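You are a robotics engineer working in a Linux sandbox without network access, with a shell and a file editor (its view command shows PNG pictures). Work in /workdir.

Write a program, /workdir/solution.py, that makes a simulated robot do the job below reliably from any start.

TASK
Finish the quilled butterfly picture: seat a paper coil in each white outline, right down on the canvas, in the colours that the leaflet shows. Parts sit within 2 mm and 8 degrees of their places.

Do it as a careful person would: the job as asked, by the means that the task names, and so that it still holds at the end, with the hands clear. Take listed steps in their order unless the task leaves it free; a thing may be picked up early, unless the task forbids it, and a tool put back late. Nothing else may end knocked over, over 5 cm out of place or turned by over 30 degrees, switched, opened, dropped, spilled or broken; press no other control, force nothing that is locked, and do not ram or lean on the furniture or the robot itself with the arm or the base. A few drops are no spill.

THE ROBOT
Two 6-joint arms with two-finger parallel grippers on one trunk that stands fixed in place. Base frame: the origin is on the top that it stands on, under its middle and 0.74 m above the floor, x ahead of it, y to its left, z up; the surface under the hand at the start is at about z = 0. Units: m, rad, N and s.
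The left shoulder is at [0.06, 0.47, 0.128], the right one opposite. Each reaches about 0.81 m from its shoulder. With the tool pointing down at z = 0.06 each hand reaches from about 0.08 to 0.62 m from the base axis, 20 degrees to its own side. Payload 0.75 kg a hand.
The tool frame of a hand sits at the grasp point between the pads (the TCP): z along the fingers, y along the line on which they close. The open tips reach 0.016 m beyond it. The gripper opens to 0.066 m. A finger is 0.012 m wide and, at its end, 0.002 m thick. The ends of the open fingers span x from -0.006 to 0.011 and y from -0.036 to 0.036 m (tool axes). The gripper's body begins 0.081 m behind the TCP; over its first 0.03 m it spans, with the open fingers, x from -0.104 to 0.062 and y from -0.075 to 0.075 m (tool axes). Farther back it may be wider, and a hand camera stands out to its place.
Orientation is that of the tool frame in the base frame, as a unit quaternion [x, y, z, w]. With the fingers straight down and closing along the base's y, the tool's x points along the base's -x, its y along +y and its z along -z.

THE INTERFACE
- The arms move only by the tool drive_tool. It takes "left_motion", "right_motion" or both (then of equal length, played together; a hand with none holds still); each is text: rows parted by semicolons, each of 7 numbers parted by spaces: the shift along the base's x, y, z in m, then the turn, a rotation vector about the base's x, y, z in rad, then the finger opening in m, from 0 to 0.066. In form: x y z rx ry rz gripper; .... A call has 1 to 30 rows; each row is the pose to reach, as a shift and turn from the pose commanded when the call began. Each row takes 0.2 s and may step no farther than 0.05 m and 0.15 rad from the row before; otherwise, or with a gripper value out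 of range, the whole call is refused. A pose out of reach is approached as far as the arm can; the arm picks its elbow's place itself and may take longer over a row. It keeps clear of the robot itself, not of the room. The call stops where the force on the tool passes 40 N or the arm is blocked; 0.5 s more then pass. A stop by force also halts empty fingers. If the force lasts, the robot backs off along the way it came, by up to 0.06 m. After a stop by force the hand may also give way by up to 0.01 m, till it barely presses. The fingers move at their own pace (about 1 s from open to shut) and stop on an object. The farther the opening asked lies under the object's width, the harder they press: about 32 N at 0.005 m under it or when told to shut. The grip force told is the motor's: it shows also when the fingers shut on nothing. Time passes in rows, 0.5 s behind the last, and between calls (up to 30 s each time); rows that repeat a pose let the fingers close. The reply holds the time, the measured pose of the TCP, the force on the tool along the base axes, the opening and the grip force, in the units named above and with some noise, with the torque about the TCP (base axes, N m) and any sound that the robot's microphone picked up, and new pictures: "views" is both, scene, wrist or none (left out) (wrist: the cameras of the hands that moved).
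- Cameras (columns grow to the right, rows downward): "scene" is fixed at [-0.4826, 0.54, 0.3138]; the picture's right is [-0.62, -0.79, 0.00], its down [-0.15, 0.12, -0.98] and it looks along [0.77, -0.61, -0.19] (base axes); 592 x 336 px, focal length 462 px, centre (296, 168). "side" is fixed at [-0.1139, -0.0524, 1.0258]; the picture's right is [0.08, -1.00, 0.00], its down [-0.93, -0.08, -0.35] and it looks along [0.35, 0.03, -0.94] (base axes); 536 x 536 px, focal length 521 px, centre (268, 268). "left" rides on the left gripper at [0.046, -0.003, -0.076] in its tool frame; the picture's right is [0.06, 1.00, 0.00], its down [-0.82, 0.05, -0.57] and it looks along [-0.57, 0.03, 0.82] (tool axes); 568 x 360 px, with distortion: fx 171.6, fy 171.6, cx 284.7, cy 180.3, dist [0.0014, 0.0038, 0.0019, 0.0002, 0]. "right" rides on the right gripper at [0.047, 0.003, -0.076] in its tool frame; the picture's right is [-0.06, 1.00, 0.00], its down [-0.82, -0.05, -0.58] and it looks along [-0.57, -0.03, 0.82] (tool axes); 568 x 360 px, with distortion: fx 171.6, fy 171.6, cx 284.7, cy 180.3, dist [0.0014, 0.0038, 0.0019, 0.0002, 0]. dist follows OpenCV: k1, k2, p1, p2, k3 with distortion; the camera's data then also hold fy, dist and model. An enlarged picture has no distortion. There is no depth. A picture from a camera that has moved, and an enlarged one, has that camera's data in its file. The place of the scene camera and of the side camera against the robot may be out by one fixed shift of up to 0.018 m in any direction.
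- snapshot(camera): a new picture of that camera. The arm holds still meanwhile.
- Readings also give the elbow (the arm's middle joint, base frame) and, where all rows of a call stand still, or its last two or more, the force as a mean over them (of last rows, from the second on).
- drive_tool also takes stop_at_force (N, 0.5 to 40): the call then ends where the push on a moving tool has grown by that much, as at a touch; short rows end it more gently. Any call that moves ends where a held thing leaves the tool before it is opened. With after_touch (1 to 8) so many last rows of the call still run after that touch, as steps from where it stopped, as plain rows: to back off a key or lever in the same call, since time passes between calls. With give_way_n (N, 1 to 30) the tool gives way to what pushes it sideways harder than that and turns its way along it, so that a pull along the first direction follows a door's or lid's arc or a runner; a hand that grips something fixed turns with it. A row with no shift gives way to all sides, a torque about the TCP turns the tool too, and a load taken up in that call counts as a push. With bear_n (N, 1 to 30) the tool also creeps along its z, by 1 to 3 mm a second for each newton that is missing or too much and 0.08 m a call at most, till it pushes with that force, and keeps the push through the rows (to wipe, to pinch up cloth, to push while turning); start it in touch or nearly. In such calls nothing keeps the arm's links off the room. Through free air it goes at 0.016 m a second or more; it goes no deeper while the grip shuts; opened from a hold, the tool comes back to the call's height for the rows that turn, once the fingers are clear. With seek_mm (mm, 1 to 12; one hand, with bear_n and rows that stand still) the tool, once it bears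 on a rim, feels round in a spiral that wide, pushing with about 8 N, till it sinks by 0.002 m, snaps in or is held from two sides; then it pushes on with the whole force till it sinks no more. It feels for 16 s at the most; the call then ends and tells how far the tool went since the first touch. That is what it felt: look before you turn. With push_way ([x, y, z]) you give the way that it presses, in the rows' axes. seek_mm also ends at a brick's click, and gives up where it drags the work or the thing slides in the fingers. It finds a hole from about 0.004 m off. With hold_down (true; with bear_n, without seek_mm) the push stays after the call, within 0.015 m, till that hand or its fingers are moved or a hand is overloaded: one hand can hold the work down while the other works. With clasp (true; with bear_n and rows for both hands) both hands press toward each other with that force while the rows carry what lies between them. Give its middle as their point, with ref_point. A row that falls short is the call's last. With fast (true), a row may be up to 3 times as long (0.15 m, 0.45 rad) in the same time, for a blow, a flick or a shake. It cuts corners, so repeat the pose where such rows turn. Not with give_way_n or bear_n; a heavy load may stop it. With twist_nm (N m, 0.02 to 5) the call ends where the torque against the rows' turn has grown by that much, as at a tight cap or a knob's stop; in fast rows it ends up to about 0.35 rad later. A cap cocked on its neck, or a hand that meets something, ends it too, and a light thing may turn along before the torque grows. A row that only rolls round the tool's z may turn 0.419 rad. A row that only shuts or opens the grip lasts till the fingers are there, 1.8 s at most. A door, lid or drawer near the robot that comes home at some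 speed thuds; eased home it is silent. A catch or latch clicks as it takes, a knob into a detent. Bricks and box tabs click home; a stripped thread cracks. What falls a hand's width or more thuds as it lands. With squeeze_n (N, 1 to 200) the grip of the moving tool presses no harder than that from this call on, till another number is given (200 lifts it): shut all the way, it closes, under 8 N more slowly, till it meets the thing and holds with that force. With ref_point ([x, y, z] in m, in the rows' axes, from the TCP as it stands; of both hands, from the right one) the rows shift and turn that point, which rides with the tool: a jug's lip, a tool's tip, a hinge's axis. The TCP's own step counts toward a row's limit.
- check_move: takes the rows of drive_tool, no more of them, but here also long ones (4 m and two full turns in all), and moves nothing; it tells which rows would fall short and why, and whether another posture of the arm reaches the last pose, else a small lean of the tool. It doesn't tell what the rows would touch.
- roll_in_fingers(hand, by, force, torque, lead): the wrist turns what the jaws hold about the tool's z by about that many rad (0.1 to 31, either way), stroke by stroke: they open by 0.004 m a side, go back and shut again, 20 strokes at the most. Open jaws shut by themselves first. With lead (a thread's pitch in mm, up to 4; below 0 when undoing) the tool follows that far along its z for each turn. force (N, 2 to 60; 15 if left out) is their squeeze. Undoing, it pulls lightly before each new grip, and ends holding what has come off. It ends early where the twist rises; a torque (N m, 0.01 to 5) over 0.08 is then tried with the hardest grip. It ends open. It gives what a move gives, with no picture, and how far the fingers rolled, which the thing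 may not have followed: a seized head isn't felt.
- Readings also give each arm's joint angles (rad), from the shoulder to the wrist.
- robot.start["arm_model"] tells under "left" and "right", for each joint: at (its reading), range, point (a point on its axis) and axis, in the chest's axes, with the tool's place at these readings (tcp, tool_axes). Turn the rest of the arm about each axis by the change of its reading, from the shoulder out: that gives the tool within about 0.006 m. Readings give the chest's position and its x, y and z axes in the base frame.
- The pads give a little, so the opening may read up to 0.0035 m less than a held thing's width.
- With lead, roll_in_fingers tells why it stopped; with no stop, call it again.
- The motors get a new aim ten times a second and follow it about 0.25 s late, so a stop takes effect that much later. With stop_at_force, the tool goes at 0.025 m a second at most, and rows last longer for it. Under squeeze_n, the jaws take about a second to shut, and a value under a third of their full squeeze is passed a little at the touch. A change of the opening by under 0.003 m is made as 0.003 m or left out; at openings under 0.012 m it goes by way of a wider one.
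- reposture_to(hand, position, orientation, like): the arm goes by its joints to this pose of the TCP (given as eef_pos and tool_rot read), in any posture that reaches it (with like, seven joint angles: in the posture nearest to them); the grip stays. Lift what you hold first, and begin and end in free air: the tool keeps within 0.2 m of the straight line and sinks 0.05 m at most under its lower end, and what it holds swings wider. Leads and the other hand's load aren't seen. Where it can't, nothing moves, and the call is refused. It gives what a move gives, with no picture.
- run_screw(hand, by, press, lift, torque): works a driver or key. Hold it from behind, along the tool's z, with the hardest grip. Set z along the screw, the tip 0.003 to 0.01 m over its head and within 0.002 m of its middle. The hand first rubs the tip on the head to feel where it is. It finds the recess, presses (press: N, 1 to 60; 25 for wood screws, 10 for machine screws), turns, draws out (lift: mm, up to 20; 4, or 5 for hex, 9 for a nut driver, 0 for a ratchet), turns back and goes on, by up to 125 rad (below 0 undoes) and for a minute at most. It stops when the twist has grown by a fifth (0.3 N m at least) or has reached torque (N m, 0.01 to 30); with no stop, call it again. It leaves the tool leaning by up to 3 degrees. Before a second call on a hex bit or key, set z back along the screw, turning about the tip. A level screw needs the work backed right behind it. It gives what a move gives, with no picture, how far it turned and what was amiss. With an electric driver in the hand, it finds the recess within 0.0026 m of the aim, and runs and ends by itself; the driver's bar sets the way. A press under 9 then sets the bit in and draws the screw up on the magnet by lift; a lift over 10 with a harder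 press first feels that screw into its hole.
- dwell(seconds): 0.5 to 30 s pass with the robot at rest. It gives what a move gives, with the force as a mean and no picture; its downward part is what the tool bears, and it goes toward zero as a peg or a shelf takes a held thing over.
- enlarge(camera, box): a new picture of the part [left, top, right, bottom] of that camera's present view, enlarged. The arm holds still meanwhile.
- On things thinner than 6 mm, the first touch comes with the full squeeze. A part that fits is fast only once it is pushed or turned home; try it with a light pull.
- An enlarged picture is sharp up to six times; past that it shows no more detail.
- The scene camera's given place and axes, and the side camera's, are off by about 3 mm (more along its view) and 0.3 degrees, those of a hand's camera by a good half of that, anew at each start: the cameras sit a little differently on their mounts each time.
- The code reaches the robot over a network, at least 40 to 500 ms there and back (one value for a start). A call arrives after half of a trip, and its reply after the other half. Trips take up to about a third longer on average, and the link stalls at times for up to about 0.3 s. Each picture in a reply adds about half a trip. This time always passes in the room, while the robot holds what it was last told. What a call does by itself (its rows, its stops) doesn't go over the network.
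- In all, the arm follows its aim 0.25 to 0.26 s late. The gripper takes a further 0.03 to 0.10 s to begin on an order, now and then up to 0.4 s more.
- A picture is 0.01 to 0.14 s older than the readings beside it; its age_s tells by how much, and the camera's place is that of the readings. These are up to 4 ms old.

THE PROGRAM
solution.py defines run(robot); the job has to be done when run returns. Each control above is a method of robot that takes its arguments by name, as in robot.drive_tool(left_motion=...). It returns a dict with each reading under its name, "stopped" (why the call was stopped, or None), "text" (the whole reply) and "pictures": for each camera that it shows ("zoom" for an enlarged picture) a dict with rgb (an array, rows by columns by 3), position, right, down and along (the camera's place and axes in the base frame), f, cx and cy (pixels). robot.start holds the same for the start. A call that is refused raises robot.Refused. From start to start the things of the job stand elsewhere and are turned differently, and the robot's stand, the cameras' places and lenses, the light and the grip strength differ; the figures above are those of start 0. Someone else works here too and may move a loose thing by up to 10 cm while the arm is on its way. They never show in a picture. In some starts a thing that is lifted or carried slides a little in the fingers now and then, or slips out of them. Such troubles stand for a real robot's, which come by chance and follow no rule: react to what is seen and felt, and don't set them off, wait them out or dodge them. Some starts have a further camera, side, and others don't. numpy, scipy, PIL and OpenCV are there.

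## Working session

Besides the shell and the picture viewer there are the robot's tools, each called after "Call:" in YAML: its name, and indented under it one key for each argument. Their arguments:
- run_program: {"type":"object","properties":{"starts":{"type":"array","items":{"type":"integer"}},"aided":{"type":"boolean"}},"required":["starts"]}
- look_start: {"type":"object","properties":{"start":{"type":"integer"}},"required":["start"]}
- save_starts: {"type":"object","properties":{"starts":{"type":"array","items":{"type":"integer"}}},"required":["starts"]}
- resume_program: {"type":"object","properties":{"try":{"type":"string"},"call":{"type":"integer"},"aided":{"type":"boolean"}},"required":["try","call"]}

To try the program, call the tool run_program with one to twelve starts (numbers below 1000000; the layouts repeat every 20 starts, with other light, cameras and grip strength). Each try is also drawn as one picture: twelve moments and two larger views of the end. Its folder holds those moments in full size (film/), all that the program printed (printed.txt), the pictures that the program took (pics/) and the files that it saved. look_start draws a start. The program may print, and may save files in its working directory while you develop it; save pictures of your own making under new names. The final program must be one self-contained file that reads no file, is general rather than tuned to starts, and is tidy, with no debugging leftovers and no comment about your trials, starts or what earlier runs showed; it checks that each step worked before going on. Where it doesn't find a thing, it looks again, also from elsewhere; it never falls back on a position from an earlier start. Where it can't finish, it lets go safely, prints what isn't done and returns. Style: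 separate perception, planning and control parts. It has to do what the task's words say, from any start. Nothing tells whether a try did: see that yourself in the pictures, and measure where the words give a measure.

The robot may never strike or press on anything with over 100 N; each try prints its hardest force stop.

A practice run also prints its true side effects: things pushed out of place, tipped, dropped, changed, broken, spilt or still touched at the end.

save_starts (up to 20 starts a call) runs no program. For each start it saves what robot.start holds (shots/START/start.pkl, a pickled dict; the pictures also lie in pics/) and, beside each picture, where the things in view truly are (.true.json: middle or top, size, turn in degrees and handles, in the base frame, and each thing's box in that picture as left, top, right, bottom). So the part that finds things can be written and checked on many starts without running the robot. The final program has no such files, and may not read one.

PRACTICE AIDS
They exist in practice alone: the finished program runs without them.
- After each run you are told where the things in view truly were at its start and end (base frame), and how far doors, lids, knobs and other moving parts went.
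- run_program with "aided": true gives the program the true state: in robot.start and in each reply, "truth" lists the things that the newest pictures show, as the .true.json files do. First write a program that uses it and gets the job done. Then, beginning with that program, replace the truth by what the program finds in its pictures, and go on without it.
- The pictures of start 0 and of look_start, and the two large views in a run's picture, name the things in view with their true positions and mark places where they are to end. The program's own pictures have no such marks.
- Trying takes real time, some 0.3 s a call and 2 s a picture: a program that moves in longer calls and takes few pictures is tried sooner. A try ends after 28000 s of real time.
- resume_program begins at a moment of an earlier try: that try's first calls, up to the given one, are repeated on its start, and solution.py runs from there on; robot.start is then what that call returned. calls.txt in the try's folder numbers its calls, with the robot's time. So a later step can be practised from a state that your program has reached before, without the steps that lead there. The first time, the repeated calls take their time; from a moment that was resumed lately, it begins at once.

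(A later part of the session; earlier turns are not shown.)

View /workdir/v/a.png

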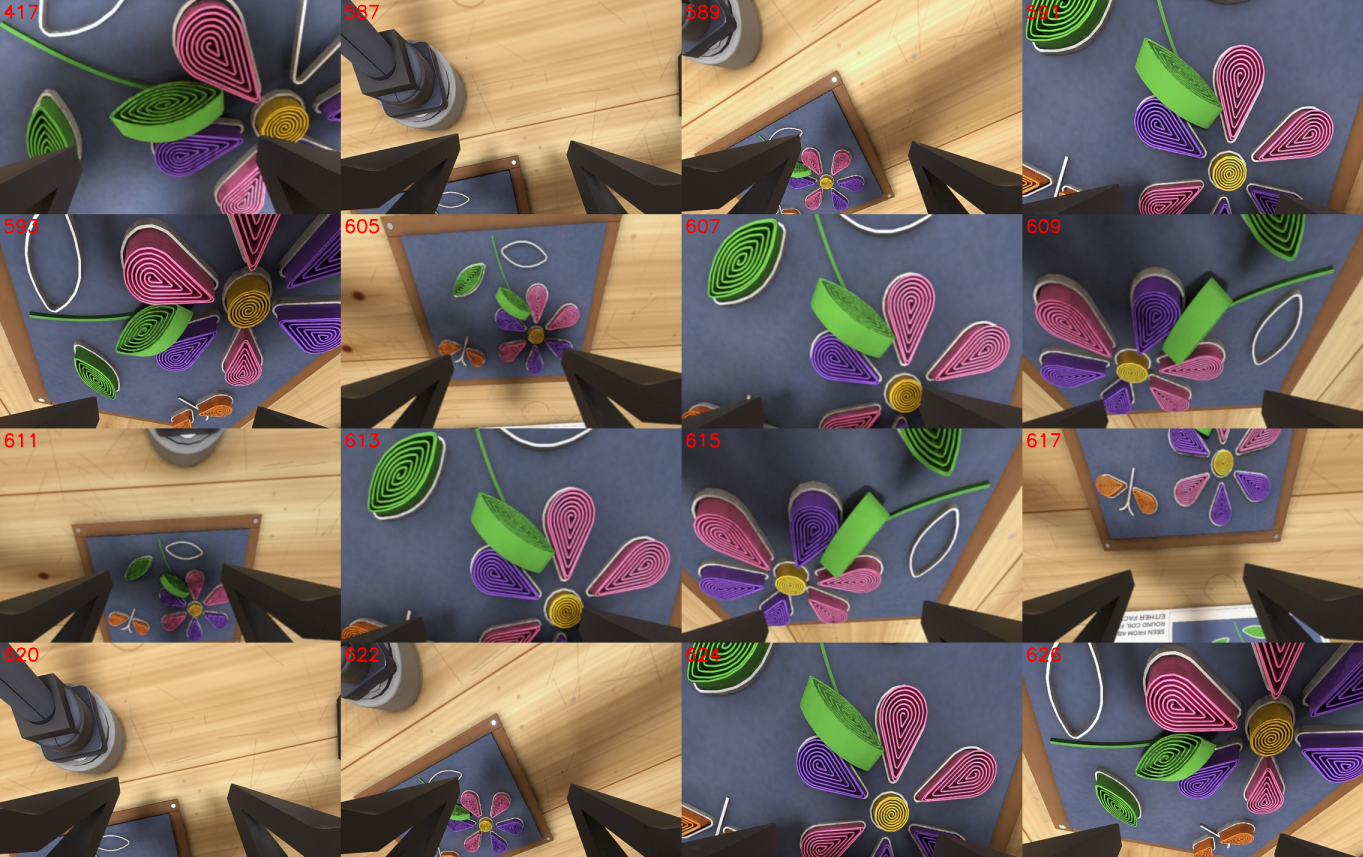

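```bash
cd /workdir && cat build.sh && ./build.sh final && wc -l solution.py src/*.py && ls runs | tail -8
```

```text
#!/bin/sh
# ./build.sh [extra files]  -> development build;  ./build.sh final -> clean build
cd /workdir
P="src/a_base.py src/b_see.py src/c_coil.py src/c0_spiral.py src/c1_leaflet.py src/c2_scene.py src/d_plan.py src/e_arm.py src/f_job.py src/g_work.py"
if [ "$1" = final ]; then cat $P | grep -v '#D$' > solution.py; else cat $P "$@" src/dev.py > solution.py; fi
python3 -m py_compile solution.py
  2136 solution.py
   334 src/a_base.py
   263 src/b_see.py
   129 src/c0_spiral.py
    56 src/c1_leaflet.py
   197 src/c2_scene.py
   193 src/c_coil.py
   309 src/d_plan.py
    35 src/dev.py
   125 src/e_arm.py
   188 src/f_job.py
   380 src/g_work.py
  4345 total
032_start35
032_start36
032_start37
033_start1
033_start2
033_start28
033_start38
033_start39
```

```bash
cd /workdir && sed -n 1,420p solution.py
```

```text
"""Seats the paper coils of a quilled butterfly picture in their outlines.

The hand cameras find the canvas, whose raised outlines also serve as the target on which both arms are
calibrated. The leaflet gives the colours. Each coil is taken by its upper half, measured in the fingers,
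lined up over its outline and lowered into it; a last look at every outline checks the work.

Lengths are in metres and angles in radians. A pose is a 4 x 4 matrix.
"""
from contextlib import suppress
from dataclasses import dataclass, field, replace

import cv2
import numpy as np
from scipy.ndimage import map_coordinates
from scipy.optimize import least_squares, linear_sum_assignment
from scipy.spatial import ConvexHull
from scipy.spatial.transform import Rotation

MM = 0.001
HANDS = ('left', 'right')


# ======================================================================================================
# Geometry
# ======================================================================================================

def rigid(shift=(0.0, 0.0, 0.0), turn=(0.0, 0.0, 0.0)):
    pose = np.eye(4)
    pose[:3, :3] = cv2.Rodrigues(np.array(turn, float))[0]
    pose[:3, 3] = shift
    return pose


def planar(x, y, yaw, z=0.0):
    return rigid((x, y, z), (0.0, 0.0, yaw))


def raised(pose, height):
    return rigid((0.0, 0.0, height)) @ pose


def nudged(pose, step, pivot):
    """The pose turned by step[3:] about the pivot and shifted by step[:3]."""
    return rigid(pivot + step[:3], step[3:]) @ rigid(-pivot) @ pose


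def inverse(pose):
    return np.linalg.inv(pose)


def carry(pose, points):
    return np.asarray(points) @ np.swapaxes(pose[..., :3, :3], -1, -2) + (
        pose[..., None, :3, 3] if pose.ndim > 2 else pose[:3, 3])


def turn_of(pose):
    turns = pose[..., :3, :3]
    return Rotation.from_matrix(turns.reshape(-1, 3, 3)).as_rotvec().reshape(turns.shape[:-1])


def offset(pose, goal):
    """The shift and the turn, in the base axes, that lead from pose to goal."""
    turn = goal[..., :3, :3] @ np.swapaxes(pose[..., :3, :3], -1, -2)
    return np.concatenate([goal[..., :3, 3] - pose[..., :3, 3], turn_of(turn)], -1)


def yaw_of(pose):
    return np.arctan2(pose[1, 0], pose[0, 0])


def levelled(pose, z):
    return planar(*pose[:2, 3], yaw_of(pose), z)


def tilt_of(pose):
    return np.arccos(np.clip(pose[2, 2], -1.0, 1.0))


def wrap(angle):
    return (angle + np.pi) % (2 * np.pi) - np.pi


def norm(vectors):
    return np.linalg.norm(vectors, axis=-1)


def unit(vectors):
    return vectors / np.maximum(norm(vectors), 1e-12)[..., None]


def heading(angle):
    return np.stack([np.cos(angle), np.sin(angle)], -1)


def at_height(points, z):
    return np.concatenate([points, np.broadcast_to(z, points.shape[:-1])[..., None]], -1)


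def box_corners(xs, ys, zs):
    return np.array([(x, y, z) for x in xs for y in ys for z in zs], float)


@dataclass
class Prism:
    """An upright body: points of its contour, their outward normals, and the heights of foot and top."""
    points: np.ndarray
    normals: np.ndarray
    foot: float
    top: float

    def corners(self):
        return np.vstack([at_height(self.points, self.foot), at_height(self.points, self.top)])

    def facing(self, eye):
        return ((eye[:2] - self.points) * self.normals).sum(1) > 0

    def silhouette(self, eye):
        """The edge that bounds the body as seen from above, its foot in front and its top behind, with normals."""
        return at_height(self.points, np.where(self.facing(eye), self.foot, self.top)), at_height(self.normals, 0.0)


class Wall(Prism):
    """A thin wall. Its sides may be as dark as the ground, so only the far edge of its top is trusted."""

    def silhouette(self, eye):
        behind = ~self.facing(eye)
        return at_height(self.points[behind], self.top), at_height(self.normals[behind], 0.0)


def round_contour(radius):
    normals = heading(np.linspace(0, 2 * np.pi, 48, endpoint=False))
    return radius * normals, normals


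def drop_contour(radius, length, tip):
    """A teardrop whose round end lies about the origin and whose tip points along x."""
    flank = np.arccos((radius - tip) / length)
    back = heading(np.linspace(flank, 2 * np.pi - flank, 24))
    front = heading(np.linspace(-flank, flank, 5))
    arc, point = radius * back, tip * front + (length, 0.0)
    points = [arc, np.linspace(arc[-1], point[0], 14)[1:-1], point, np.linspace(point[-1], arc[0], 14)[1:-1]]
    return np.vstack(points), np.vstack([back, np.tile(back[-1], (12, 1)), front, np.tile(back[0], (12, 1))])


def lens_contour(half_width, half_length, tip):
    """A leaf shape about the origin with its tips along x."""
    bulge = half_width - tip
    radius = (half_length ** 2 + bulge ** 2) / (2 * bulge)
    span = np.arcsin(half_length / radius)
    side = heading(np.pi / 2 + np.linspace(-span, span, 26)[1:-1])
    end = heading(np.linspace(np.pi / 2 + span, 3 * np.pi / 2 - span, 5))
    points = np.vstack([(radius + tip) * side - (0.0, radius - bulge), tip * end - (half_length, 0.0)])
    normals = np.vstack([side, end])
    return np.vstack([points, -points]), np.vstack([normals, -normals])


# ======================================================================================================
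# The kit: shapes of the coils and the pattern of the outlines
# ======================================================================================================

COIL_HEIGHT = 15 * MM
# How much higher the middle of a coil is when it stands on its side.
STANDING_RISE = 2 * MM
CANVAS_SIZE = np.array([0.24, 0.20])
CANVAS_CORNERS = CANVAS_SIZE / 2 * [(-1, -1), (1, -1), (1, 1), (-1, 1)]
CANVAS_TOP = 16.8 * MM
WALL_TOP = 22 * MM
WALL_HEIGHT = WALL_TOP - CANVAS_TOP
WALL_THICKNESS = 1.06 * MM
FRAME_WIDTH = 17 * MM
FRAME_TOP = 12 * MM


@dataclass(eq=False)
class Kind:
    """A shape of coil. Its origin is the middle of its foot where it is widest.

    Its equivalents are turns that leave the shape as it is; symmetry counts them, with 0 for any turn."""
    name: str
    contour: object
    coil_sizes: tuple
    wall_sizes: tuple
    symmetry: int
    spiral_phase: float

    def __post_init__(self):
        self.body = Prism(*self.contour(*np.multiply(self.coil_sizes, MM)), 0.0, COIL_HEIGHT)
        self.wall = self.contour(*np.multiply(self.wall_sizes, MM))
        self.width = 2 * self.coil_sizes[0] * MM
        self.centre = (self.body.points[:, 0].min() + self.body.points[:, 0].max()) / 2
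        self.face = np.array([self.centre, 0.0, COIL_HEIGHT])
        count = self.symmetry or 8
        self.equivalents = np.array([planar(0, 0, 2 * np.pi * k / count) for k in range(count)])


ROUND = Kind('round', round_contour, (10.92,), (12.21,), 0, 0.0)
PETAL = Kind('petal', drop_contour, (12.95, 31.05, 1.6), (14.31, 31.24, 2.93), 1, 0.0)
WING = Kind('wing', drop_contour, (10.42, 19.75, 1.65), (11.77, 19.98, 2.94), 1, 0.02)
LEAF = Kind('leaf', lens_contour, (10.31, 24.6, 1.25), (11.69, 24.78, 2.52), 2, 0.108)
KINDS = (ROUND, PETAL, WING, LEAF)

# Kind, place (mm to the right of and above the middle of the canvas) and direction (degrees) of each outline.
FLOWER = np.array([-42.4, 22.4])
PATTERN = [(kind, planar(*np.multiply(place, MM), np.radians(angle), CANVAS_TOP)) for kind, place, angle in (
    [(ROUND, FLOWER, 0)]
    + [(PETAL, FLOWER + 52.2 * heading(np.radians(a)), a + 180) for a in range(30, 360, 60)]
    + [(WING, (53.67, 57.63), -50), (WING, (99.12, 36.43), 180)]
    + [(LEAF, (47.2, -52.23), 34.8), (LEAF, (-25.33, -75.28), -10.2)])]


def wall_faces():
    """Both faces of all outline walls, in the frame of the canvas."""
    points = np.vstack([carry(pose, at_height(kind.wall[0], 0.0))[:, :2] for kind, pose in PATTERN])
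    normals = np.vstack([kind.wall[1] @ pose[:2, :2].T for kind, pose in PATTERN])
    normals = np.vstack([normals, -normals])
    return Wall(np.vstack([points, points]) + normals * WALL_THICKNESS / 2, normals, CANVAS_TOP, WALL_TOP)


WALLS = wall_faces()
# The stem and the butterfly's body: raised lines that hold no coil.
TRIMMINGS = MM * np.vstack([np.linspace((-8, -30), (12, -90), 12), np.linspace((66, 20), (86, 72), 10)])

# The leaflet leans on its stand. Its origin is the middle of its foot, with x to its right and y away.
LEAFLET_CORNERS = np.array([(x, y, z) for x in (-0.21, 0.21) for y, z in ((0, 0), (0.193, 0), (0.135, 0.265), (0.193, 0.265))])
PRINT_POSE = rigid((-0.064, 0.075, 0.12), (1.058, 0.0, 0.0))
PRINT_SCALE = 1.09

# The back of the table, in the frame of the canvas: a row of other people's things, and the room's wall.
BACK_ROW = box_corners((-1.0, 1.0), (0.35, 1.0), (0.0, 0.09))
BACK_WALL = box_corners((-1.0, 1.0), (0.46, 1.0), (0.0, 1.0))
WORK_RADIUS = 0.6


# ======================================================================================================
# The robot's build
# ======================================================================================================

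FULL_OPENING = 0.066
TIP_LENGTH = 0.016


def finger_corners(side, opening):
    """Corners of the hull of one finger, in the tool frame."""
    tip = box_corners((-0.005, 0.008), (0.0005, 0.003), (TIP_LENGTH,))
    root = box_corners((-0.024, 0.029), (0.0005, 0.036), (-0.058,))
    return (np.vstack([tip, root]) + (0.0, opening / 2, 0.0)) * (1, side, 1)


class Chain:
    """Kinematics of one arm. Joint angles and poses may come in batches."""

    def __init__(self, start, hand):
        model = start['arm_model'][hand]
        chest = np.array(start['chest position'])
        self.used = np.flatnonzero(norm(np.array(model['axis'])) > 0.5)
        self.count = len(model['axis'])
        self.zero = np.array(model['at'])[self.used]
        self.limits = np.array(model['range'])[self.used]
        self.axes = unit(np.array(model['axis'])[self.used])
        self.points = np.array(model['point'])[self.used] + chest
        self.shoulder = self.points[1]
        self.home = rigid(model['tcp'] + chest, turn_of(np.array(model['tool_axes']).T))
        self.screws = np.zeros((len(self.used), 4, 4))
        for screw, axis, point in zip(self.screws, self.axes, self.points):
            screw[:3, :3] = np.cross(np.eye(3), axis)
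            screw[:3, 3] = np.cross(point, axis)

    def frames(self, q):
        """The tool's pose, a point on each joint's axis and the directions of those axes."""
        angles = (np.asarray(q) - self.zero)[..., None, None]
        moves = np.eye(4) + np.sin(angles) * self.screws + (1 - np.cos(angles)) * (self.screws @ self.screws)
        link, points, axes = np.eye(4), [], []
        for j in range(len(self.zero)):
            link = link @ moves[..., j, :, :]
            points.append(link[..., :3, :3] @ self.points[j] + link[..., :3, 3])
            axes.append(link[..., :3, :3] @ self.axes[j])
        return link @ self.home, np.stack(points, -2), np.stack(axes, -2)

    def tool(self, q):
        return self.frames(q)[0]

    def jacobian(self, q):
        tool, points, axes = self.frames(q)
        columns = np.concatenate([np.cross(axes, tool[..., None, :3, 3] - points), axes], -1)
        return np.swapaxes(columns, -1, -2)

    def guess(self, pose):
        """A posture with the elbow up and the hand turned about as in the pose."""
        def bearing(tool):
            wrist = tool[..., :3, 3] - 0.2 * tool[..., :3, 2] - self.shoulder
            return np.arctan2(wrist[..., 1], wrist[..., 0])

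        def yaw(tool):
            return np.arctan2(-tool[..., 0, 1], tool[..., 1, 1])

        swing = wrap(bearing(pose) - bearing(self.home))
        q = np.tile(self.zero, pose.shape[:-2] + (1,))
        q[..., 0] += swing * np.sign(self.axes[0, 2])
        q[..., 5] += (yaw(pose) - yaw(self.home) - swing) * np.sign(self.axes[5, 2])
        return q

    def solve(self, pose, near=None):
        """Joint angles for the pose, and whether they reach it."""
        q = self.guess(pose) if near is None else np.array(np.broadcast_to(near, pose.shape[:-2] + (6,)))
        for _ in range(25):
            error = offset(self.tool(q), pose)
            if np.abs(error).max() < 1e-6:
                break
            jacobian = self.jacobian(q)
            transposed = np.swapaxes(jacobian, -1, -2)
            step = np.linalg.solve(transposed @ jacobian + 1e-5 * np.eye(6), transposed @ error[..., None])[..., 0]
            q = q + step / np.maximum(1.0, 2.5 * np.abs(step).max(-1, keepdims=True))
        if near is None:
            q = wrap(q)
        return q, np.abs(error).max(-1) < 1e-4

    def gravity(self, q):
        """The torque with which the arm's weight turns each joint, roughly."""
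        tool, points, axes = self.frames(q)
        shoulder, elbow, wrist = points[..., 1, :], points[..., 2, :], points[..., 4, :]
        masses = ((1, 0.8, (shoulder + elbow) / 2), (1, 0.3, elbow), (2, 0.6, (elbow + wrist) / 2),
                  (5, 0.9, 0.55 * wrist + 0.45 * tool[..., :3, 3]))
        torque = 0.0
        for last, mass, centre in masses:
            moment = np.cross(centre[..., None, :] - points, (0.0, 0.0, -9.8 * mass))
            torque = torque + (moment * axes).sum(-1) * (np.arange(6) <= last)
        return torque


def hand_pose(point, yaw, lean=0.0):
    """The tool at a point, fingers down and then leant about the line on which they close.

    The hand camera looks toward the yaw, and a positive lean swings the fingertips that way too."""
    return planar(*point[:2], yaw, point[2]) @ rigid(turn=(0.0, np.pi - lean, 0.0))


# ======================================================================================================
# Perception: pictures and the fit of known shapes to their edges
# ======================================================================================================

def camera_pose(picture):
    axes = np.array([picture['right'], picture['down'], picture['along']]).T
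    return rigid(picture['position'], turn_of(axes))


class View:
    """An enlarged picture of a hand camera, with the calibrated poses of that camera and of its tool."""

    def __init__(self, picture, gains, hand, q, camera, tool, opening):
        self.rgb = (picture['rgb'] * gains).astype(np.float32)
        self.focal = float(picture['f'])
        self.centre = np.array([picture['cx'], picture['cy']], float) - 0.5
        self.picture, self.hand, self.q, self.camera, self.tool, self.opening = picture, hand, q, camera, tool, opening
        self.eye = camera[:3, 3]
        self.fingers = self.shadow([carry(tool, finger_corners(side, opening)) for side in (-1, 1)], 1.5 * MM)

    def project(self, points):
        local = (points - self.eye) @ self.camera[:3, :3]
        return self.centre + self.focal * local[..., :2] / np.maximum(local[..., 2:], 1e-3)

    def cast(self, pixels, z):
        """Where the rays through the pixels meet the level plane at that height."""
        rays = at_height((pixels - self.centre) / self.focal, 1.0) @ self.camera[:3, :3].T
        return self.eye + rays * (z - self.eye[2]) / np.minimum(rays[..., 2:], -1e-3)

    def pixel_size(self, point):
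        """The length that one pixel covers at that point."""
        return max((point - self.eye) @ self.camera[:3, 2], 0.01) / self.focal

    def shadow(self, bodies, margin=0.0):
        """Mask of what the convex bodies, given by their corners, cover of the picture."""
        mask = np.zeros(self.rgb.shape[:2], np.uint8)
        for corners in bodies:
            if ((corners - self.eye) @ self.camera[:3, 2]).max() > 0:
                hull = cv2.convexHull(np.round(np.clip(self.project(corners), -2e4, 2e4)).astype(np.int32))
                cv2.fillConvexPoly(mask, hull, 1)
                if margin:
                    width = int(2 * margin / self.pixel_size(corners[0])) + 1
                    cv2.polylines(mask, [hull], True, 1, min(width, 60))
        return mask > 0

    def sample(self, image, points, outside=0):
        """Values of an image of this view at a grid of points."""
        pixels = np.clip(self.project(points), -1e4, 1e4).astype(np.float32)
        return cv2.remap(image, pixels[..., 0], pixels[..., 1], cv2.INTER_LINEAR, borderValue=outside)

    def shows(self, points):
        """Which of the points lie in the picture and not behind a finger."""
        return self.sample((~self.fingers).astype(np.float32), np.reshape(points, (1, -1, 3)))[0] > 0.99


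@dataclass
class Fit:
    pose: np.ndarray
    pivot: np.ndarray
    information: np.ndarray
    visible: int
    matched: int

    @property
    def share(self):
        return self.matched / max(self.visible, 1)


def trace_edges(view, channel, points, normals, up, reach):
    """The sharpest nearby fall of the channel across the contour: its pixel, its direction and its strength."""
    pixels = view.project(points)
    along = view.project(points + 1e-4 * np.cross(normals, up)) - pixels
    across = unit(along[:, ::-1] * (1, -1))
    across *= np.sign(((view.project(points + 1e-4 * normals) - pixels) * across).sum(1))[:, None]
    steps = np.arange(-reach - 1.0, reach + 1.01, 0.5)
    probes = pixels[:, None] + across[:, None] * steps[:, None]
    profile = map_coordinates(channel, [probes[..., 1], probes[..., 0]], order=1, cval=np.nan)
    fall = np.nan_to_num(profile[:, :-2] - profile[:, 2:])
    steps = steps[1:-1]
    best = (fall * np.exp(-0.5 * (steps / reach) ** 2))[:, 1:-1].argmax(1) + 1
    before, peak, after = (fall[np.arange(len(best)), best + k] for k in (-1, 0, 1))
    between = np.clip(0.5 * (before - after) / np.minimum(before - 2 * peak + after, -1e-6), -1, 1)
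    visible = np.isfinite(profile[:, np.abs(np.arange(profile.shape[1]) - 2 * reach - 2) <= 4]).all(1)
    return pixels + across * (steps[best] + 0.5 * between)[:, None], across, np.where(visible, peak, np.nan)
```

```bash
cd /workdir && sed -n 420,860p solution.py
```

```text
    return pixels + across * (steps[best] + 0.5 * between)[:, None], across, np.where(visible, peak, np.nan)


def fit_edges(view, channel, prism, pose, pivot, spread, search, strength, tolerance):
    """Moves a prism from its expected pose onto the falling edges of the channel (NaN where hidden).

    spread says how far it may be shifted and turned about the pivot, search how far off its edges may be
    at first, strength what counts as an edge and tolerance how near an edge has to end up to match."""
    prior = np.diag(np.asarray(spread, float) ** -2)
    pixel = view.pixel_size(pivot)
    last = max(3, int(round(2 * tolerance / pixel)))
    reaches = np.round(np.geomspace(np.clip(search / pixel, last, 40), last, 6)).astype(int)
    step, fitted = np.zeros(6), pose
    for reach in reaches:
        edge, normals = prism.silhouette(carry(inverse(fitted), view.eye))
        normals = normals @ fitted[:3, :3].T
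        pixels, across, fall = trace_edges(view, channel, carry(fitted, edge), normals, fitted[:3, 2], reach)
        visible = np.isfinite(fall)
        found = np.nan_to_num(fall) > strength
        edge, pixels, across = edge[found], pixels[found], across[found]
        for _ in range(4):
            points = carry(fitted, edge)
            local = (points - view.eye) @ view.camera[:3, :3]
            error = ((view.project(points) - pixels) * across).sum(1)
            slope = np.c_[across, -(across * local[:, :2]).sum(1) / local[:, 2]] * view.focal / local[:, 2:]
            slope = slope @ view.camera[:3, :3].T
            jacobian = np.c_[slope, np.cross(points - pivot - step[:3], slope)]
            weight = 1 / (1 + (error / (0.25 * reach)) ** 2) / (reach / 3) ** 2
            information = jacobian.T @ (weight[:, None] * jacobian)
            step = step - np.linalg.solve(information + prior, jacobian.T @ (weight * error) + prior @ step)
            fitted = nudged(pose, step, pivot)
    matched = np.abs(error) < max(1.0, tolerance / pixel)
    return Fit(fitted, pivot, information, int(visible.sum()), int(matched.sum()))


def masked(channel, hidden, blur=0.6):
    return np.where(hidden, np.nan, cv2.GaussianBlur(channel, (0, 0), blur))


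def table_grid(low, high, cell, z):
    """Points of a level map whose rows run along y and whose columns run along x."""
    xs, ys = np.meshgrid(np.arange(low[0], high[0], cell), np.arange(low[1], high[1], cell))
    return at_height(np.stack([xs, ys], -1), z)


# ======================================================================================================
# Perception: the canvas, and the calibration of the arms on it
# ======================================================================================================

CANVAS_BLUE = np.array([0.293, 0.318, 0.389])


def wall_ridges(view):
    """Thin pale lines on a blue or grey ground."""
    smooth = cv2.GaussianBlur(view.rgb, (0, 0), 0.6)
    size = int(np.clip(8 * MM * view.focal / max(view.eye[2], 0.05), 2, 20)) | 1
    ground = cv2.morphologyEx(smooth, cv2.MORPH_OPEN, np.ones((size + 2, size + 2), np.uint8))
    ridges = smooth.min(2) - ground.min(2)
    return np.clip(ridges - 10, 0, 50) * ((ground[..., 2] > 0.9 * ground[..., 0]) & ~view.fingers)


def match_canvas(view, centre, radius, yaws, heights, cell):
    """The level pose near the centre at which the pattern covers most of the pale lines."""
    ridges, half = wall_ridges(view), int(0.135 / cell)
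    size = radius + half * cell
    templates = []
    for yaw in yaws:
        template = np.zeros((2 * half + 1,) * 2, np.float32)
        cells = np.round(WALLS.points @ planar(0, 0, yaw)[:2, :2].T / cell).astype(int) + half
        template[cells[:, 1], cells[:, 0]] = 1
        templates.append(cv2.GaussianBlur(template, (0, 0), 1.0))
    best = (-1.0, None)
    for z in heights:
        grid = table_grid(centre - size, centre + size, cell, WALL_TOP - 2 * MM + z)
        lines = cv2.GaussianBlur(view.sample(ridges, grid), (0, 0), 1.0)
        for yaw, template in zip(yaws, templates):
            scores = cv2.matchTemplate(lines, template, cv2.TM_CCORR) / np.sqrt((lines ** 2).sum() + 1)
            _, score, _, (column, row) = cv2.minMaxLoc(scores)
            if score > best[0]:
                best = (score, planar(*grid[row + half, column + half, :2], yaw, z))
    return best[1]


def fit_canvas(view, pose, spread, search, bodies=(), least=40):
    """The pose of the canvas from at least so many edge points of its walls, or None. The bodies hide some."""
    channel = masked(view.rgb.min(2), view.fingers | view.shadow(bodies, 0.8 * MM))
    walls = carry(pose, at_height(WALLS.points, WALL_TOP))
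    shown = view.shows(walls)
    if shown.sum() < least:
        return None
    pivot = walls[shown].mean(0)
    fit = fit_edges(view, channel, WALLS, pose, pivot, spread, search, 10.0, 0.3 * MM)
    return fit if fit.matched >= least and fit.share > 0.55 else None


def white_balance(view, canvas):
    """Gains for red, green and blue that give the canvas its known colour."""
    points = carry(canvas, table_grid(-0.45 * CANVAS_SIZE, 0.45 * CANVAS_SIZE, 5 * MM, CANVAS_TOP))
    gains = CANVAS_BLUE / np.median(view.sample(view.rgb, points).reshape(-1, 3)[view.shows(points)], 0)
    return gains / gains.mean()


def spreads(shift, height, tilt, yaw):
    return np.array([shift, shift, height, tilt, tilt, yaw])


class Calibration:
    """Offsets of the joints and of the hand cameras, and the canvas pose, fitted to sightings of the canvas."""
    ARM_SPREAD = np.r_[0.02, 0.02, 0.02, 0.05, 0.04, 0.05, [2.5 * MM] * 3, [0.003] * 3]
    CANVAS_SPREAD = np.array([0.2, 0.2, 0.5, 1.5 * MM])
    MODEL_ERROR = spreads(0.7 * MM, 0.4 * MM, 0.003, 0.003)

    def __init__(self, chains, mounts):
        self.chains, self.mounts = chains, mounts
        self.spread = np.r_[self.ARM_SPREAD, self.ARM_SPREAD, self.CANVAS_SPREAD]
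        self.expected = np.zeros(len(self.spread))
        self.values = self.expected.copy()
        self.sightings = {hand: [] for hand in HANDS}
        self.gains = {hand: np.ones(3) for hand in HANDS}

    def arm_values(self, hand, values=None):
        return (self.values if values is None else values)[12 * HANDS.index(hand):][:12]

    def offsets(self, hand):
        return self.arm_values(hand)[:6]

    def mount(self, hand, values=None):
        mine = self.arm_values(hand, values)
        return rigid(mine[6:9], mine[9:]) @ self.mounts[hand]

    @property
    def canvas(self):
        return planar(*self.values[24:])

    def view(self, hand, picture, q, opening):
        tool = self.chains[hand].tool(q + self.offsets(hand))
        return View(picture, self.gains[hand], hand, q, tool @ self.mount(hand), tool, opening)

    def renew(self, view):
        """An earlier view under the present calibration."""
        return self.view(view.hand, view.picture, view.q, view.opening)

    def add(self, view, fit):
        if not any(self.sightings.values()):
            self.expected[24:27] = self.values[24:27] = *fit.pose[:2, 3], yaw_of(fit.pose)
        if not self.sightings[view.hand]:
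            self.gains[view.hand] = white_balance(view, fit.pose)
        covariance = np.linalg.inv(fit.information + 1e-3 * np.eye(6)) + np.diag(self.MODEL_ERROR ** 2)
        whitening = np.linalg.inv(np.linalg.cholesky(covariance))
        seen = rigid(fit.pivot)
        self.sightings[view.hand].append((view.q, inverse(view.camera) @ seen, inverse(fit.pose) @ seen, whitening))
        self.values = least_squares(self._residuals, self.values, x_scale=self.spread, loss='soft_l1',
                                    f_scale=2.0, max_nfev=12, ftol=1e-4).x

    def _residuals(self, values):
        parts = [(values - self.expected) / self.spread]
        for hand, sightings in self.sightings.items():
            if sightings:
                q, in_camera, on_canvas, whitening = map(np.array, zip(*sightings))
                cameras = self.chains[hand].tool(q + self.arm_values(hand, values)[:6]) @ self.mount(hand, values)
                errors = offset(cameras @ in_camera, planar(*values[24:]) @ on_canvas)
                parts.append((whitening @ errors[..., None]).ravel())
        return np.concatenate(parts)


def sight_canvas(view, expected, bodies=()):
    """Fits the canvas near its expected pose, or anywhere in front of the robot if there is none."""
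    loose = spreads(0.02, 0.02, 0.06, 0.06)
    if expected is None:
        expected = match_canvas(view, np.array([0.28, 0.0]), 0.22, np.radians(np.arange(0, 360, 4)),
                                (-0.015, 0.0, 0.015), 2.5 * MM)
    else:
        fit = fit_canvas(view, expected, loose, 2.5 * MM, bodies)
        if fit and fit.share > 0.7:
            return fit
    pose = match_canvas(view, expected[:2, 3], 0.045, yaw_of(expected) + np.radians(np.arange(-6, 7, 2)),
                        np.arange(-0.024, 0.025, 0.006), 1.5 * MM)
    return fit_canvas(view, pose, loose, 5 * MM, bodies)


# ======================================================================================================
# Perception: coils by their colours and shapes
# ======================================================================================================

# Shares of red, green and blue in each colour of paper, plain, in glare and in shade, and in what lies round it.
PAPERS = {'yellow': ((0.495, 0.386, 0.119), (0.42, 0.42, 0.16), (0.53, 0.39, 0.08)),
          'orange': ((0.56, 0.30, 0.14), (0.53, 0.32, 0.15), (0.65, 0.25, 0.10)),
          'pink': ((0.465, 0.225, 0.31), (0.42, 0.25, 0.33), (0.52, 0.19, 0.29)),
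          'purple': ((0.33, 0.205, 0.465), (0.345, 0.22, 0.435), (0.32, 0.17, 0.51)),
          'green': ((0.30, 0.49, 0.21), (0.32, 0.47, 0.21), (0.27, 0.56, 0.17))}
GROUNDS = {'canvas': (CANVAS_BLUE,), 'wood': ((0.43, 0.342, 0.228),), 'grey': ((0.335, 0.335, 0.33),),
           'red': ((0.62, 0.17, 0.21),)}


@dataclass(eq=False)
class Coil:
    """Of a toppled coil, the pose tells only where its middle is and which way it is longest."""
    kind: Kind
    colour: str
    pose: np.ndarray
    doubt: float = 0.0
    failures: int = 0
    toppled: bool = False

    @property
    def middle(self):
        return carry(self.pose, (self.kind.centre, 0.0, COIL_HEIGHT / 2))

    def corners(self):
        return carry(self.pose, self.kind.body.corners())

    def distance(self, points):
        local, body = carry(inverse(self.pose), points), self.kind.body
        beside = (local[..., :2] @ body.normals.T - (body.points * body.normals).sum(1)).max(-1)
        return np.maximum(beside, local[..., 2] - COIL_HEIGHT)


def pose_about(kind, middle, yaw=0.0):
    """The level pose of a coil of this kind that has its middle there."""
    return planar(*middle[:2], yaw, middle[2] - COIL_HEIGHT / 2) @ rigid((-kind.centre, 0.0, 0.0))


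def chroma(rgb):
    smooth = cv2.GaussianBlur(rgb, (0, 0), 0.8) + 3
    return smooth / smooth.sum(-1, keepdims=True)


def colour_distance(shares, shades):
    return np.min([norm(shares - np.float32(shade)) for shade in shades], 0)


def filled(image, pixel):
    """The image with the dark gaps between the turns of a coil closed. pixel is the length that a pixel covers."""
    size = int(np.clip(2.2 * MM / pixel, 2, 24)) | 1
    return cv2.morphologyEx(image, cv2.MORPH_CLOSE, cv2.getStructuringElement(cv2.MORPH_ELLIPSE, (size, size)))


def typical_pixel(view):
    return view.pixel_size(view.cast(np.flip(view.rgb.shape[:2]) * (0.5, 0.3), COIL_HEIGHT))


def likeness_to(view, colour):
    """A map from 1 where a pixel clearly has that colour of paper to -1 where it clearly hasn't."""
    shares, pixel = chroma(view.rgb), typical_pixel(view)
    others = [shade for name, shades in {**PAPERS, **GROUNDS}.items() if name != colour for shade in shades]
    likeness = np.clip((colour_distance(shares, others) - colour_distance(shares, PAPERS[colour])) / 0.06, -1, 1)
    if colour == 'orange' and pixel > 0.5 * MM:
        # From afar, knots in the wood look like orange paper, but they are much darker than their surroundings.
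        red = filled(np.clip(view.rgb[..., 0], 1, 255).astype(np.uint8), pixel)
        around = cv2.medianBlur(red, int(max(0.04 / pixel, 9)) | 1)
        likeness = np.minimum(likeness, np.maximum(6 * (red / around - 0.62), -1).astype(np.float32))
    return likeness


def orange_glare(view):
    """Where the smooth side of an orange coil glares. It then has nearly the hue of bright wood, but less blue."""
    shares = chroma(view.rgb)
    return (view.picture['rgb'][..., 0] > 200) & (shares[..., 1] > 1.57 * shares[..., 2]) & (shares[..., 1] < 0.37)


def paper_contrast(view, colour):
    """A channel that is linear in the picture's values, so that blur does not shift its edges, and in which only
    this colour of paper stands out from white and from the canvas."""
    white = np.full(3, 1 / 3)
    clutter = 10 * np.outer(white, white) + np.outer(CANVAS_BLUE, CANVAS_BLUE) + 3e-4 * np.eye(3)
    weights = unit(np.linalg.solve(clutter, PAPERS[colour][0] - white))
    return cv2.GaussianBlur(view.rgb @ weights.astype(np.float32), (0, 0), 0.8)


def fit_coil(view, coil, spread, search, bodies=(), exact=False):
    """The pose of a coil from the border of its colour, starting from its expected pose; None if it isn't there.

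    An exact fit needs the canvas behind the coil."""
    shares = chroma(view.rgb)
    hidden = view.fingers | view.shadow(bodies)
    inside = shares[view.shadow([coil.corners()]) & ~hidden]
    paper = inside[colour_distance(inside, PAPERS[coil.colour]) < 0.08]
    if len(paper) < 20 + 0.2 * len(inside):
        return None
    if exact:
        channel, strength = paper_contrast(view, coil.colour), 1.5
    else:
        channel, strength = -colour_distance(shares, [*PAPERS[coil.colour], np.median(paper, 0)]), 0.012
    channel = np.where(hidden, np.nan, filled(channel, view.pixel_size(coil.middle)))
    spread = spread if coil.kind.symmetry else np.r_[spread[:5], 0.001]
    fit = fit_edges(view, channel, coil.kind.body, coil.pose, coil.middle, spread, search, strength, 0.5 * MM)
    return fit if fit.matched > 12 and fit.share > 0.6 else None


def match_shape(view, likeness, hidden, kind, point):
    """The upright pose near the point at which a coil of this kind covers its colour best, and how well (up to 1)."""
    cell, half = 0.8 * MM, 52
    grid = table_grid(point[:2] - 70.5 * cell, point[:2] + 70 * cell, cell, point[2])
    seen = view.sample((~hidden).astype(np.float32), grid)
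    paper = cv2.morphologyEx(view.sample(likeness, grid, -1), cv2.MORPH_CLOSE, np.ones((3, 3), np.uint8)) * seen
    blurred = cv2.GaussianBlur(paper, (0, 0), 1.5)
    best = (-np.inf,)
    for yaw in np.arange(0, 2 * np.pi / kind.symmetry, 0.08) if kind.symmetry else [0.0]:
        pose = pose_about(kind, point, yaw)
        corners = (view.cast(view.project(carry(pose, kind.body.corners())), point[2]) - point)[:, :2] / cell + half
        shape = np.zeros((2 * half + 1,) * 2, np.uint8)
        cv2.fillConvexPoly(shape, cv2.convexHull(np.round(16 * corners).astype(np.int32)), 1, shift=4)
        _, score, _, place = cv2.minMaxLoc(cv2.matchTemplate(blurred, shape.astype(np.float32), cv2.TM_CCORR))
        if score > best[0]:
            best = (score, pose, shape, place)
    _, pose, shape, (column, row) = best
    paper, seen = (image[row:row + len(shape), column:column + len(shape)] for image in (paper, seen))
    beside = cv2.distanceTransform(1 - shape, cv2.DIST_L2, 3) * cell
    quality = paper[shape > 0].mean() - paper[(beside > 2 * MM) & (beside < 6 * MM)].clip(0).mean()
    return rigid(grid[row + half, column + half] - point) @ pose, quality * (seen[beside < 2 * MM].mean() > 0.93)


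def shows_paper(view, coil):
    """Whether there is paper of the coil's colour where the coil is thought to be."""
    inside = chroma(view.rgb)[view.shadow([coil.corners()])]
    return (colour_distance(inside, PAPERS[coil.colour]) < 0.06).mean() > 0.3


@dataclass
class Patch:
    """Pixels of one colour of paper, and where their middle is if they show a coil that lies flat."""
    view: View
    mask: np.ndarray
    point: np.ndarray

    def is_solid(self):
        """Whether it is too thick to be a line, or the rim of something else."""
        depth = cv2.distanceTransform(self.mask.astype(np.uint8), cv2.DIST_L2, 3).max()
        return depth * self.view.pixel_size(self.point) > 3.5 * MM


def find_patches(view, paper, ground):
    """The patches in a mask that are large enough and well seen. ground gives the height of what lies under a point."""
    mask = filled(paper.astype(np.uint8), typical_pixel(view))
    count, labels, stats, centroids = cv2.connectedComponentsWithStats(mask)
    for label, area, centroid in zip(range(1, count), stats[1:, cv2.CC_STAT_AREA], centroids[1:]):
        point = view.cast(centroid, ground(view.cast(centroid, CANVAS_TOP + COIL_HEIGHT / 2)) + COIL_HEIGHT / 2)
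        pixel = view.pixel_size(point)
        if area * pixel ** 2 > 120 * MM ** 2 and pixel < 1.8 * MM and view.eye[2] > 0.55 * norm(view.eye - point):
            yield Patch(view, labels == label, point)


def find_coils(view, wanted, ground, bodies=()):
    """The coils of the wanted kinds and colours that the view shows whole. The bodies hide what is behind them."""
    hidden, found = view.fingers | view.shadow(bodies, 3 * MM), []
    for colour in sorted({colour for _, colour in wanted}):
        likeness = likeness_to(view, colour)
        for patch in find_patches(view, (likeness > 0.3) & ~hidden, ground):
            matches = [(*match_shape(view, likeness, hidden, kind, patch.point), kind)
                       for kind, its_colour in wanted if its_colour == colour]
            pose, quality, kind = max(matches, key=lambda match: match[1])
            if quality > 0.25:
                fit = fit_coil(view, Coil(kind, colour, pose), spreads(2 * MM, 0.5 * MM, 0.003, 0.1), 2.5 * MM, bodies)
                pose = levelled(fit.pose, pose[2, 3]) if fit else pose
                found.append(Coil(kind, colour, pose, view.pixel_size(patch.point) / quality ** 2))
    return found


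def triangulate(kind, above, aside):
    """The pose of a coil, however it lies, from its patches as seen from above and from aside; None if they disagree."""
    eyes = np.array([above.view.eye, aside.view.eye])
    rays = unit(np.array([above.point, aside.point]) - eyes)
    lengths = np.linalg.lstsq(rays.T * (1, -1), eyes[1] - eyes[0], rcond=None)[0]
    ends = eyes + lengths[:, None] * rays
    if norm(np.cross(*rays)) < 0.25 or norm(ends[0] - ends[1]) > 5 * MM:
        return None
    middle, yaws = ends.mean(0), np.radians(np.arange(0, 180, 3))
    spots = above.view.cast(np.argwhere(above.mask)[:, ::-1], middle[2])[:, :2]
    widths = np.ptp(spots @ heading(yaws + np.pi / 2).T, axis=0)
    return pose_about(kind, middle, yaws[widths.argmin()])


# ======================================================================================================
# Perception: coils from close by, by the spirals on their faces
# ======================================================================================================

# Seen from straight above, a face tells little of its tilt, so a fit first assumes that the tilt has hardly changed.
SLIGHT_TILT = 0.01
LEAST_SCORE, SURE_SCORE = 0.6, 0.84


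class Spiral:
    """The turns of paper on the face of a coil, as a pattern of pale lines on a grid in the coil's frame.

    Each turn is the contour, scaled down; sense is -1 for a coil that lies the other face up."""
    CELL = 0.35 * MM
    PITCH = 0.157

    def __init__(self, kind, sense):
        body = kind.body
        self.grid = table_grid(body.points.min(0), body.points.max(0), self.CELL, COIL_HEIGHT)
        points = self.grid[..., :2] * (1, sense)
        support = (body.points * body.normals).sum(1) - 0.4 * MM
        scales = points @ body.normals.T / support
        scale, reach = scales.max(-1), support[scales.argmax(-1)]
        bearings = np.arctan2(body.points[:, 1], body.points[:, 0])
        sides = norm(body.points - np.roll(body.points, 1, 0))
        lead = np.unwrap(2 * np.pi * np.cumsum(sides) / sides.sum() - bearings)
        bearing = np.arctan2(points[..., 1], points[..., 0])
        ahead, at_tip = (np.interp(angle, bearings, lead, period=2 * np.pi) for angle in (bearing, 0.0))
        turns = scale / self.PITCH - kind.spiral_phase - (bearing + ahead - at_tip) / (2 * np.pi)
        beside = np.where(scale < 1, np.minimum(np.abs(turns - np.round(turns)) * self.PITCH, 1 - scale), scale - 1)
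        lines = np.exp(-0.5 * (beside * reach / (0.45 * MM)) ** 2)
        self.face = (1 - scale) * reach > 0.5 * MM
        self.lines = np.float32((lines - cv2.GaussianBlur(lines, (0, 0), 1.2 * MM / self.CELL)) * self.face)

    def match(self, view, image, pose, search):
        """Shifts the face in its own plane to where it fits the image best, and gives the score and the pose."""
        margin = int(search / self.CELL)
        low, high = self.grid[0, 0, :2] - margin * self.CELL, self.grid[-1, -1, :2] + (margin + 0.5) * self.CELL
        plane = view.sample(image, carry(pose, table_grid(low, high, self.CELL, COIL_HEIGHT)))
        _, score, _, place = cv2.minMaxLoc(cv2.matchTemplate(plane, self.lines, cv2.TM_CCORR))
        return score, pose @ rigid((*np.subtract(place, margin) * self.CELL, 0.0))

    def refine(self, view, image, pose, spread):
        """The best correlation of the lines with the image near the pose, and the pose that has it."""
        points, wanted = carry(pose, self.grid[self.face]), self.lines[self.face]
        shown = view.shows(points)
        if shown.mean() < 0.4:
            return 0.0, pose
        points, wanted = points[shown], unit(wanted[shown] - wanted[shown].mean())
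        pivot = points.mean(0)

        def misses(step):
            pixels = view.project(carry(nudged(np.eye(4), step * spread, pivot), points))
            values = map_coordinates(image, pixels.T[::-1], order=1, output=float)
            return np.r_[unit(values - values.mean()) - wanted, 0.02 * step]

        best = least_squares(misses, np.zeros(6), max_nfev=15, ftol=1e-4)
        return 1 - best.cost, nudged(pose, best.x * spread, pivot)


SPIRALS = {kind: (Spiral(kind, 1), Spiral(kind, -1)) for kind in KINDS}


def pale_lines(view, point):
    pixel, grey = view.pixel_size(point), np.log(view.rgb.max(2) + 10)
    lines = cv2.GaussianBlur(grey, (0, 0), 0.25 * MM / pixel) - cv2.GaussianBlur(grey, (0, 0), 1.2 * MM / pixel)
    lines[view.fingers] = 0
    return lines
```

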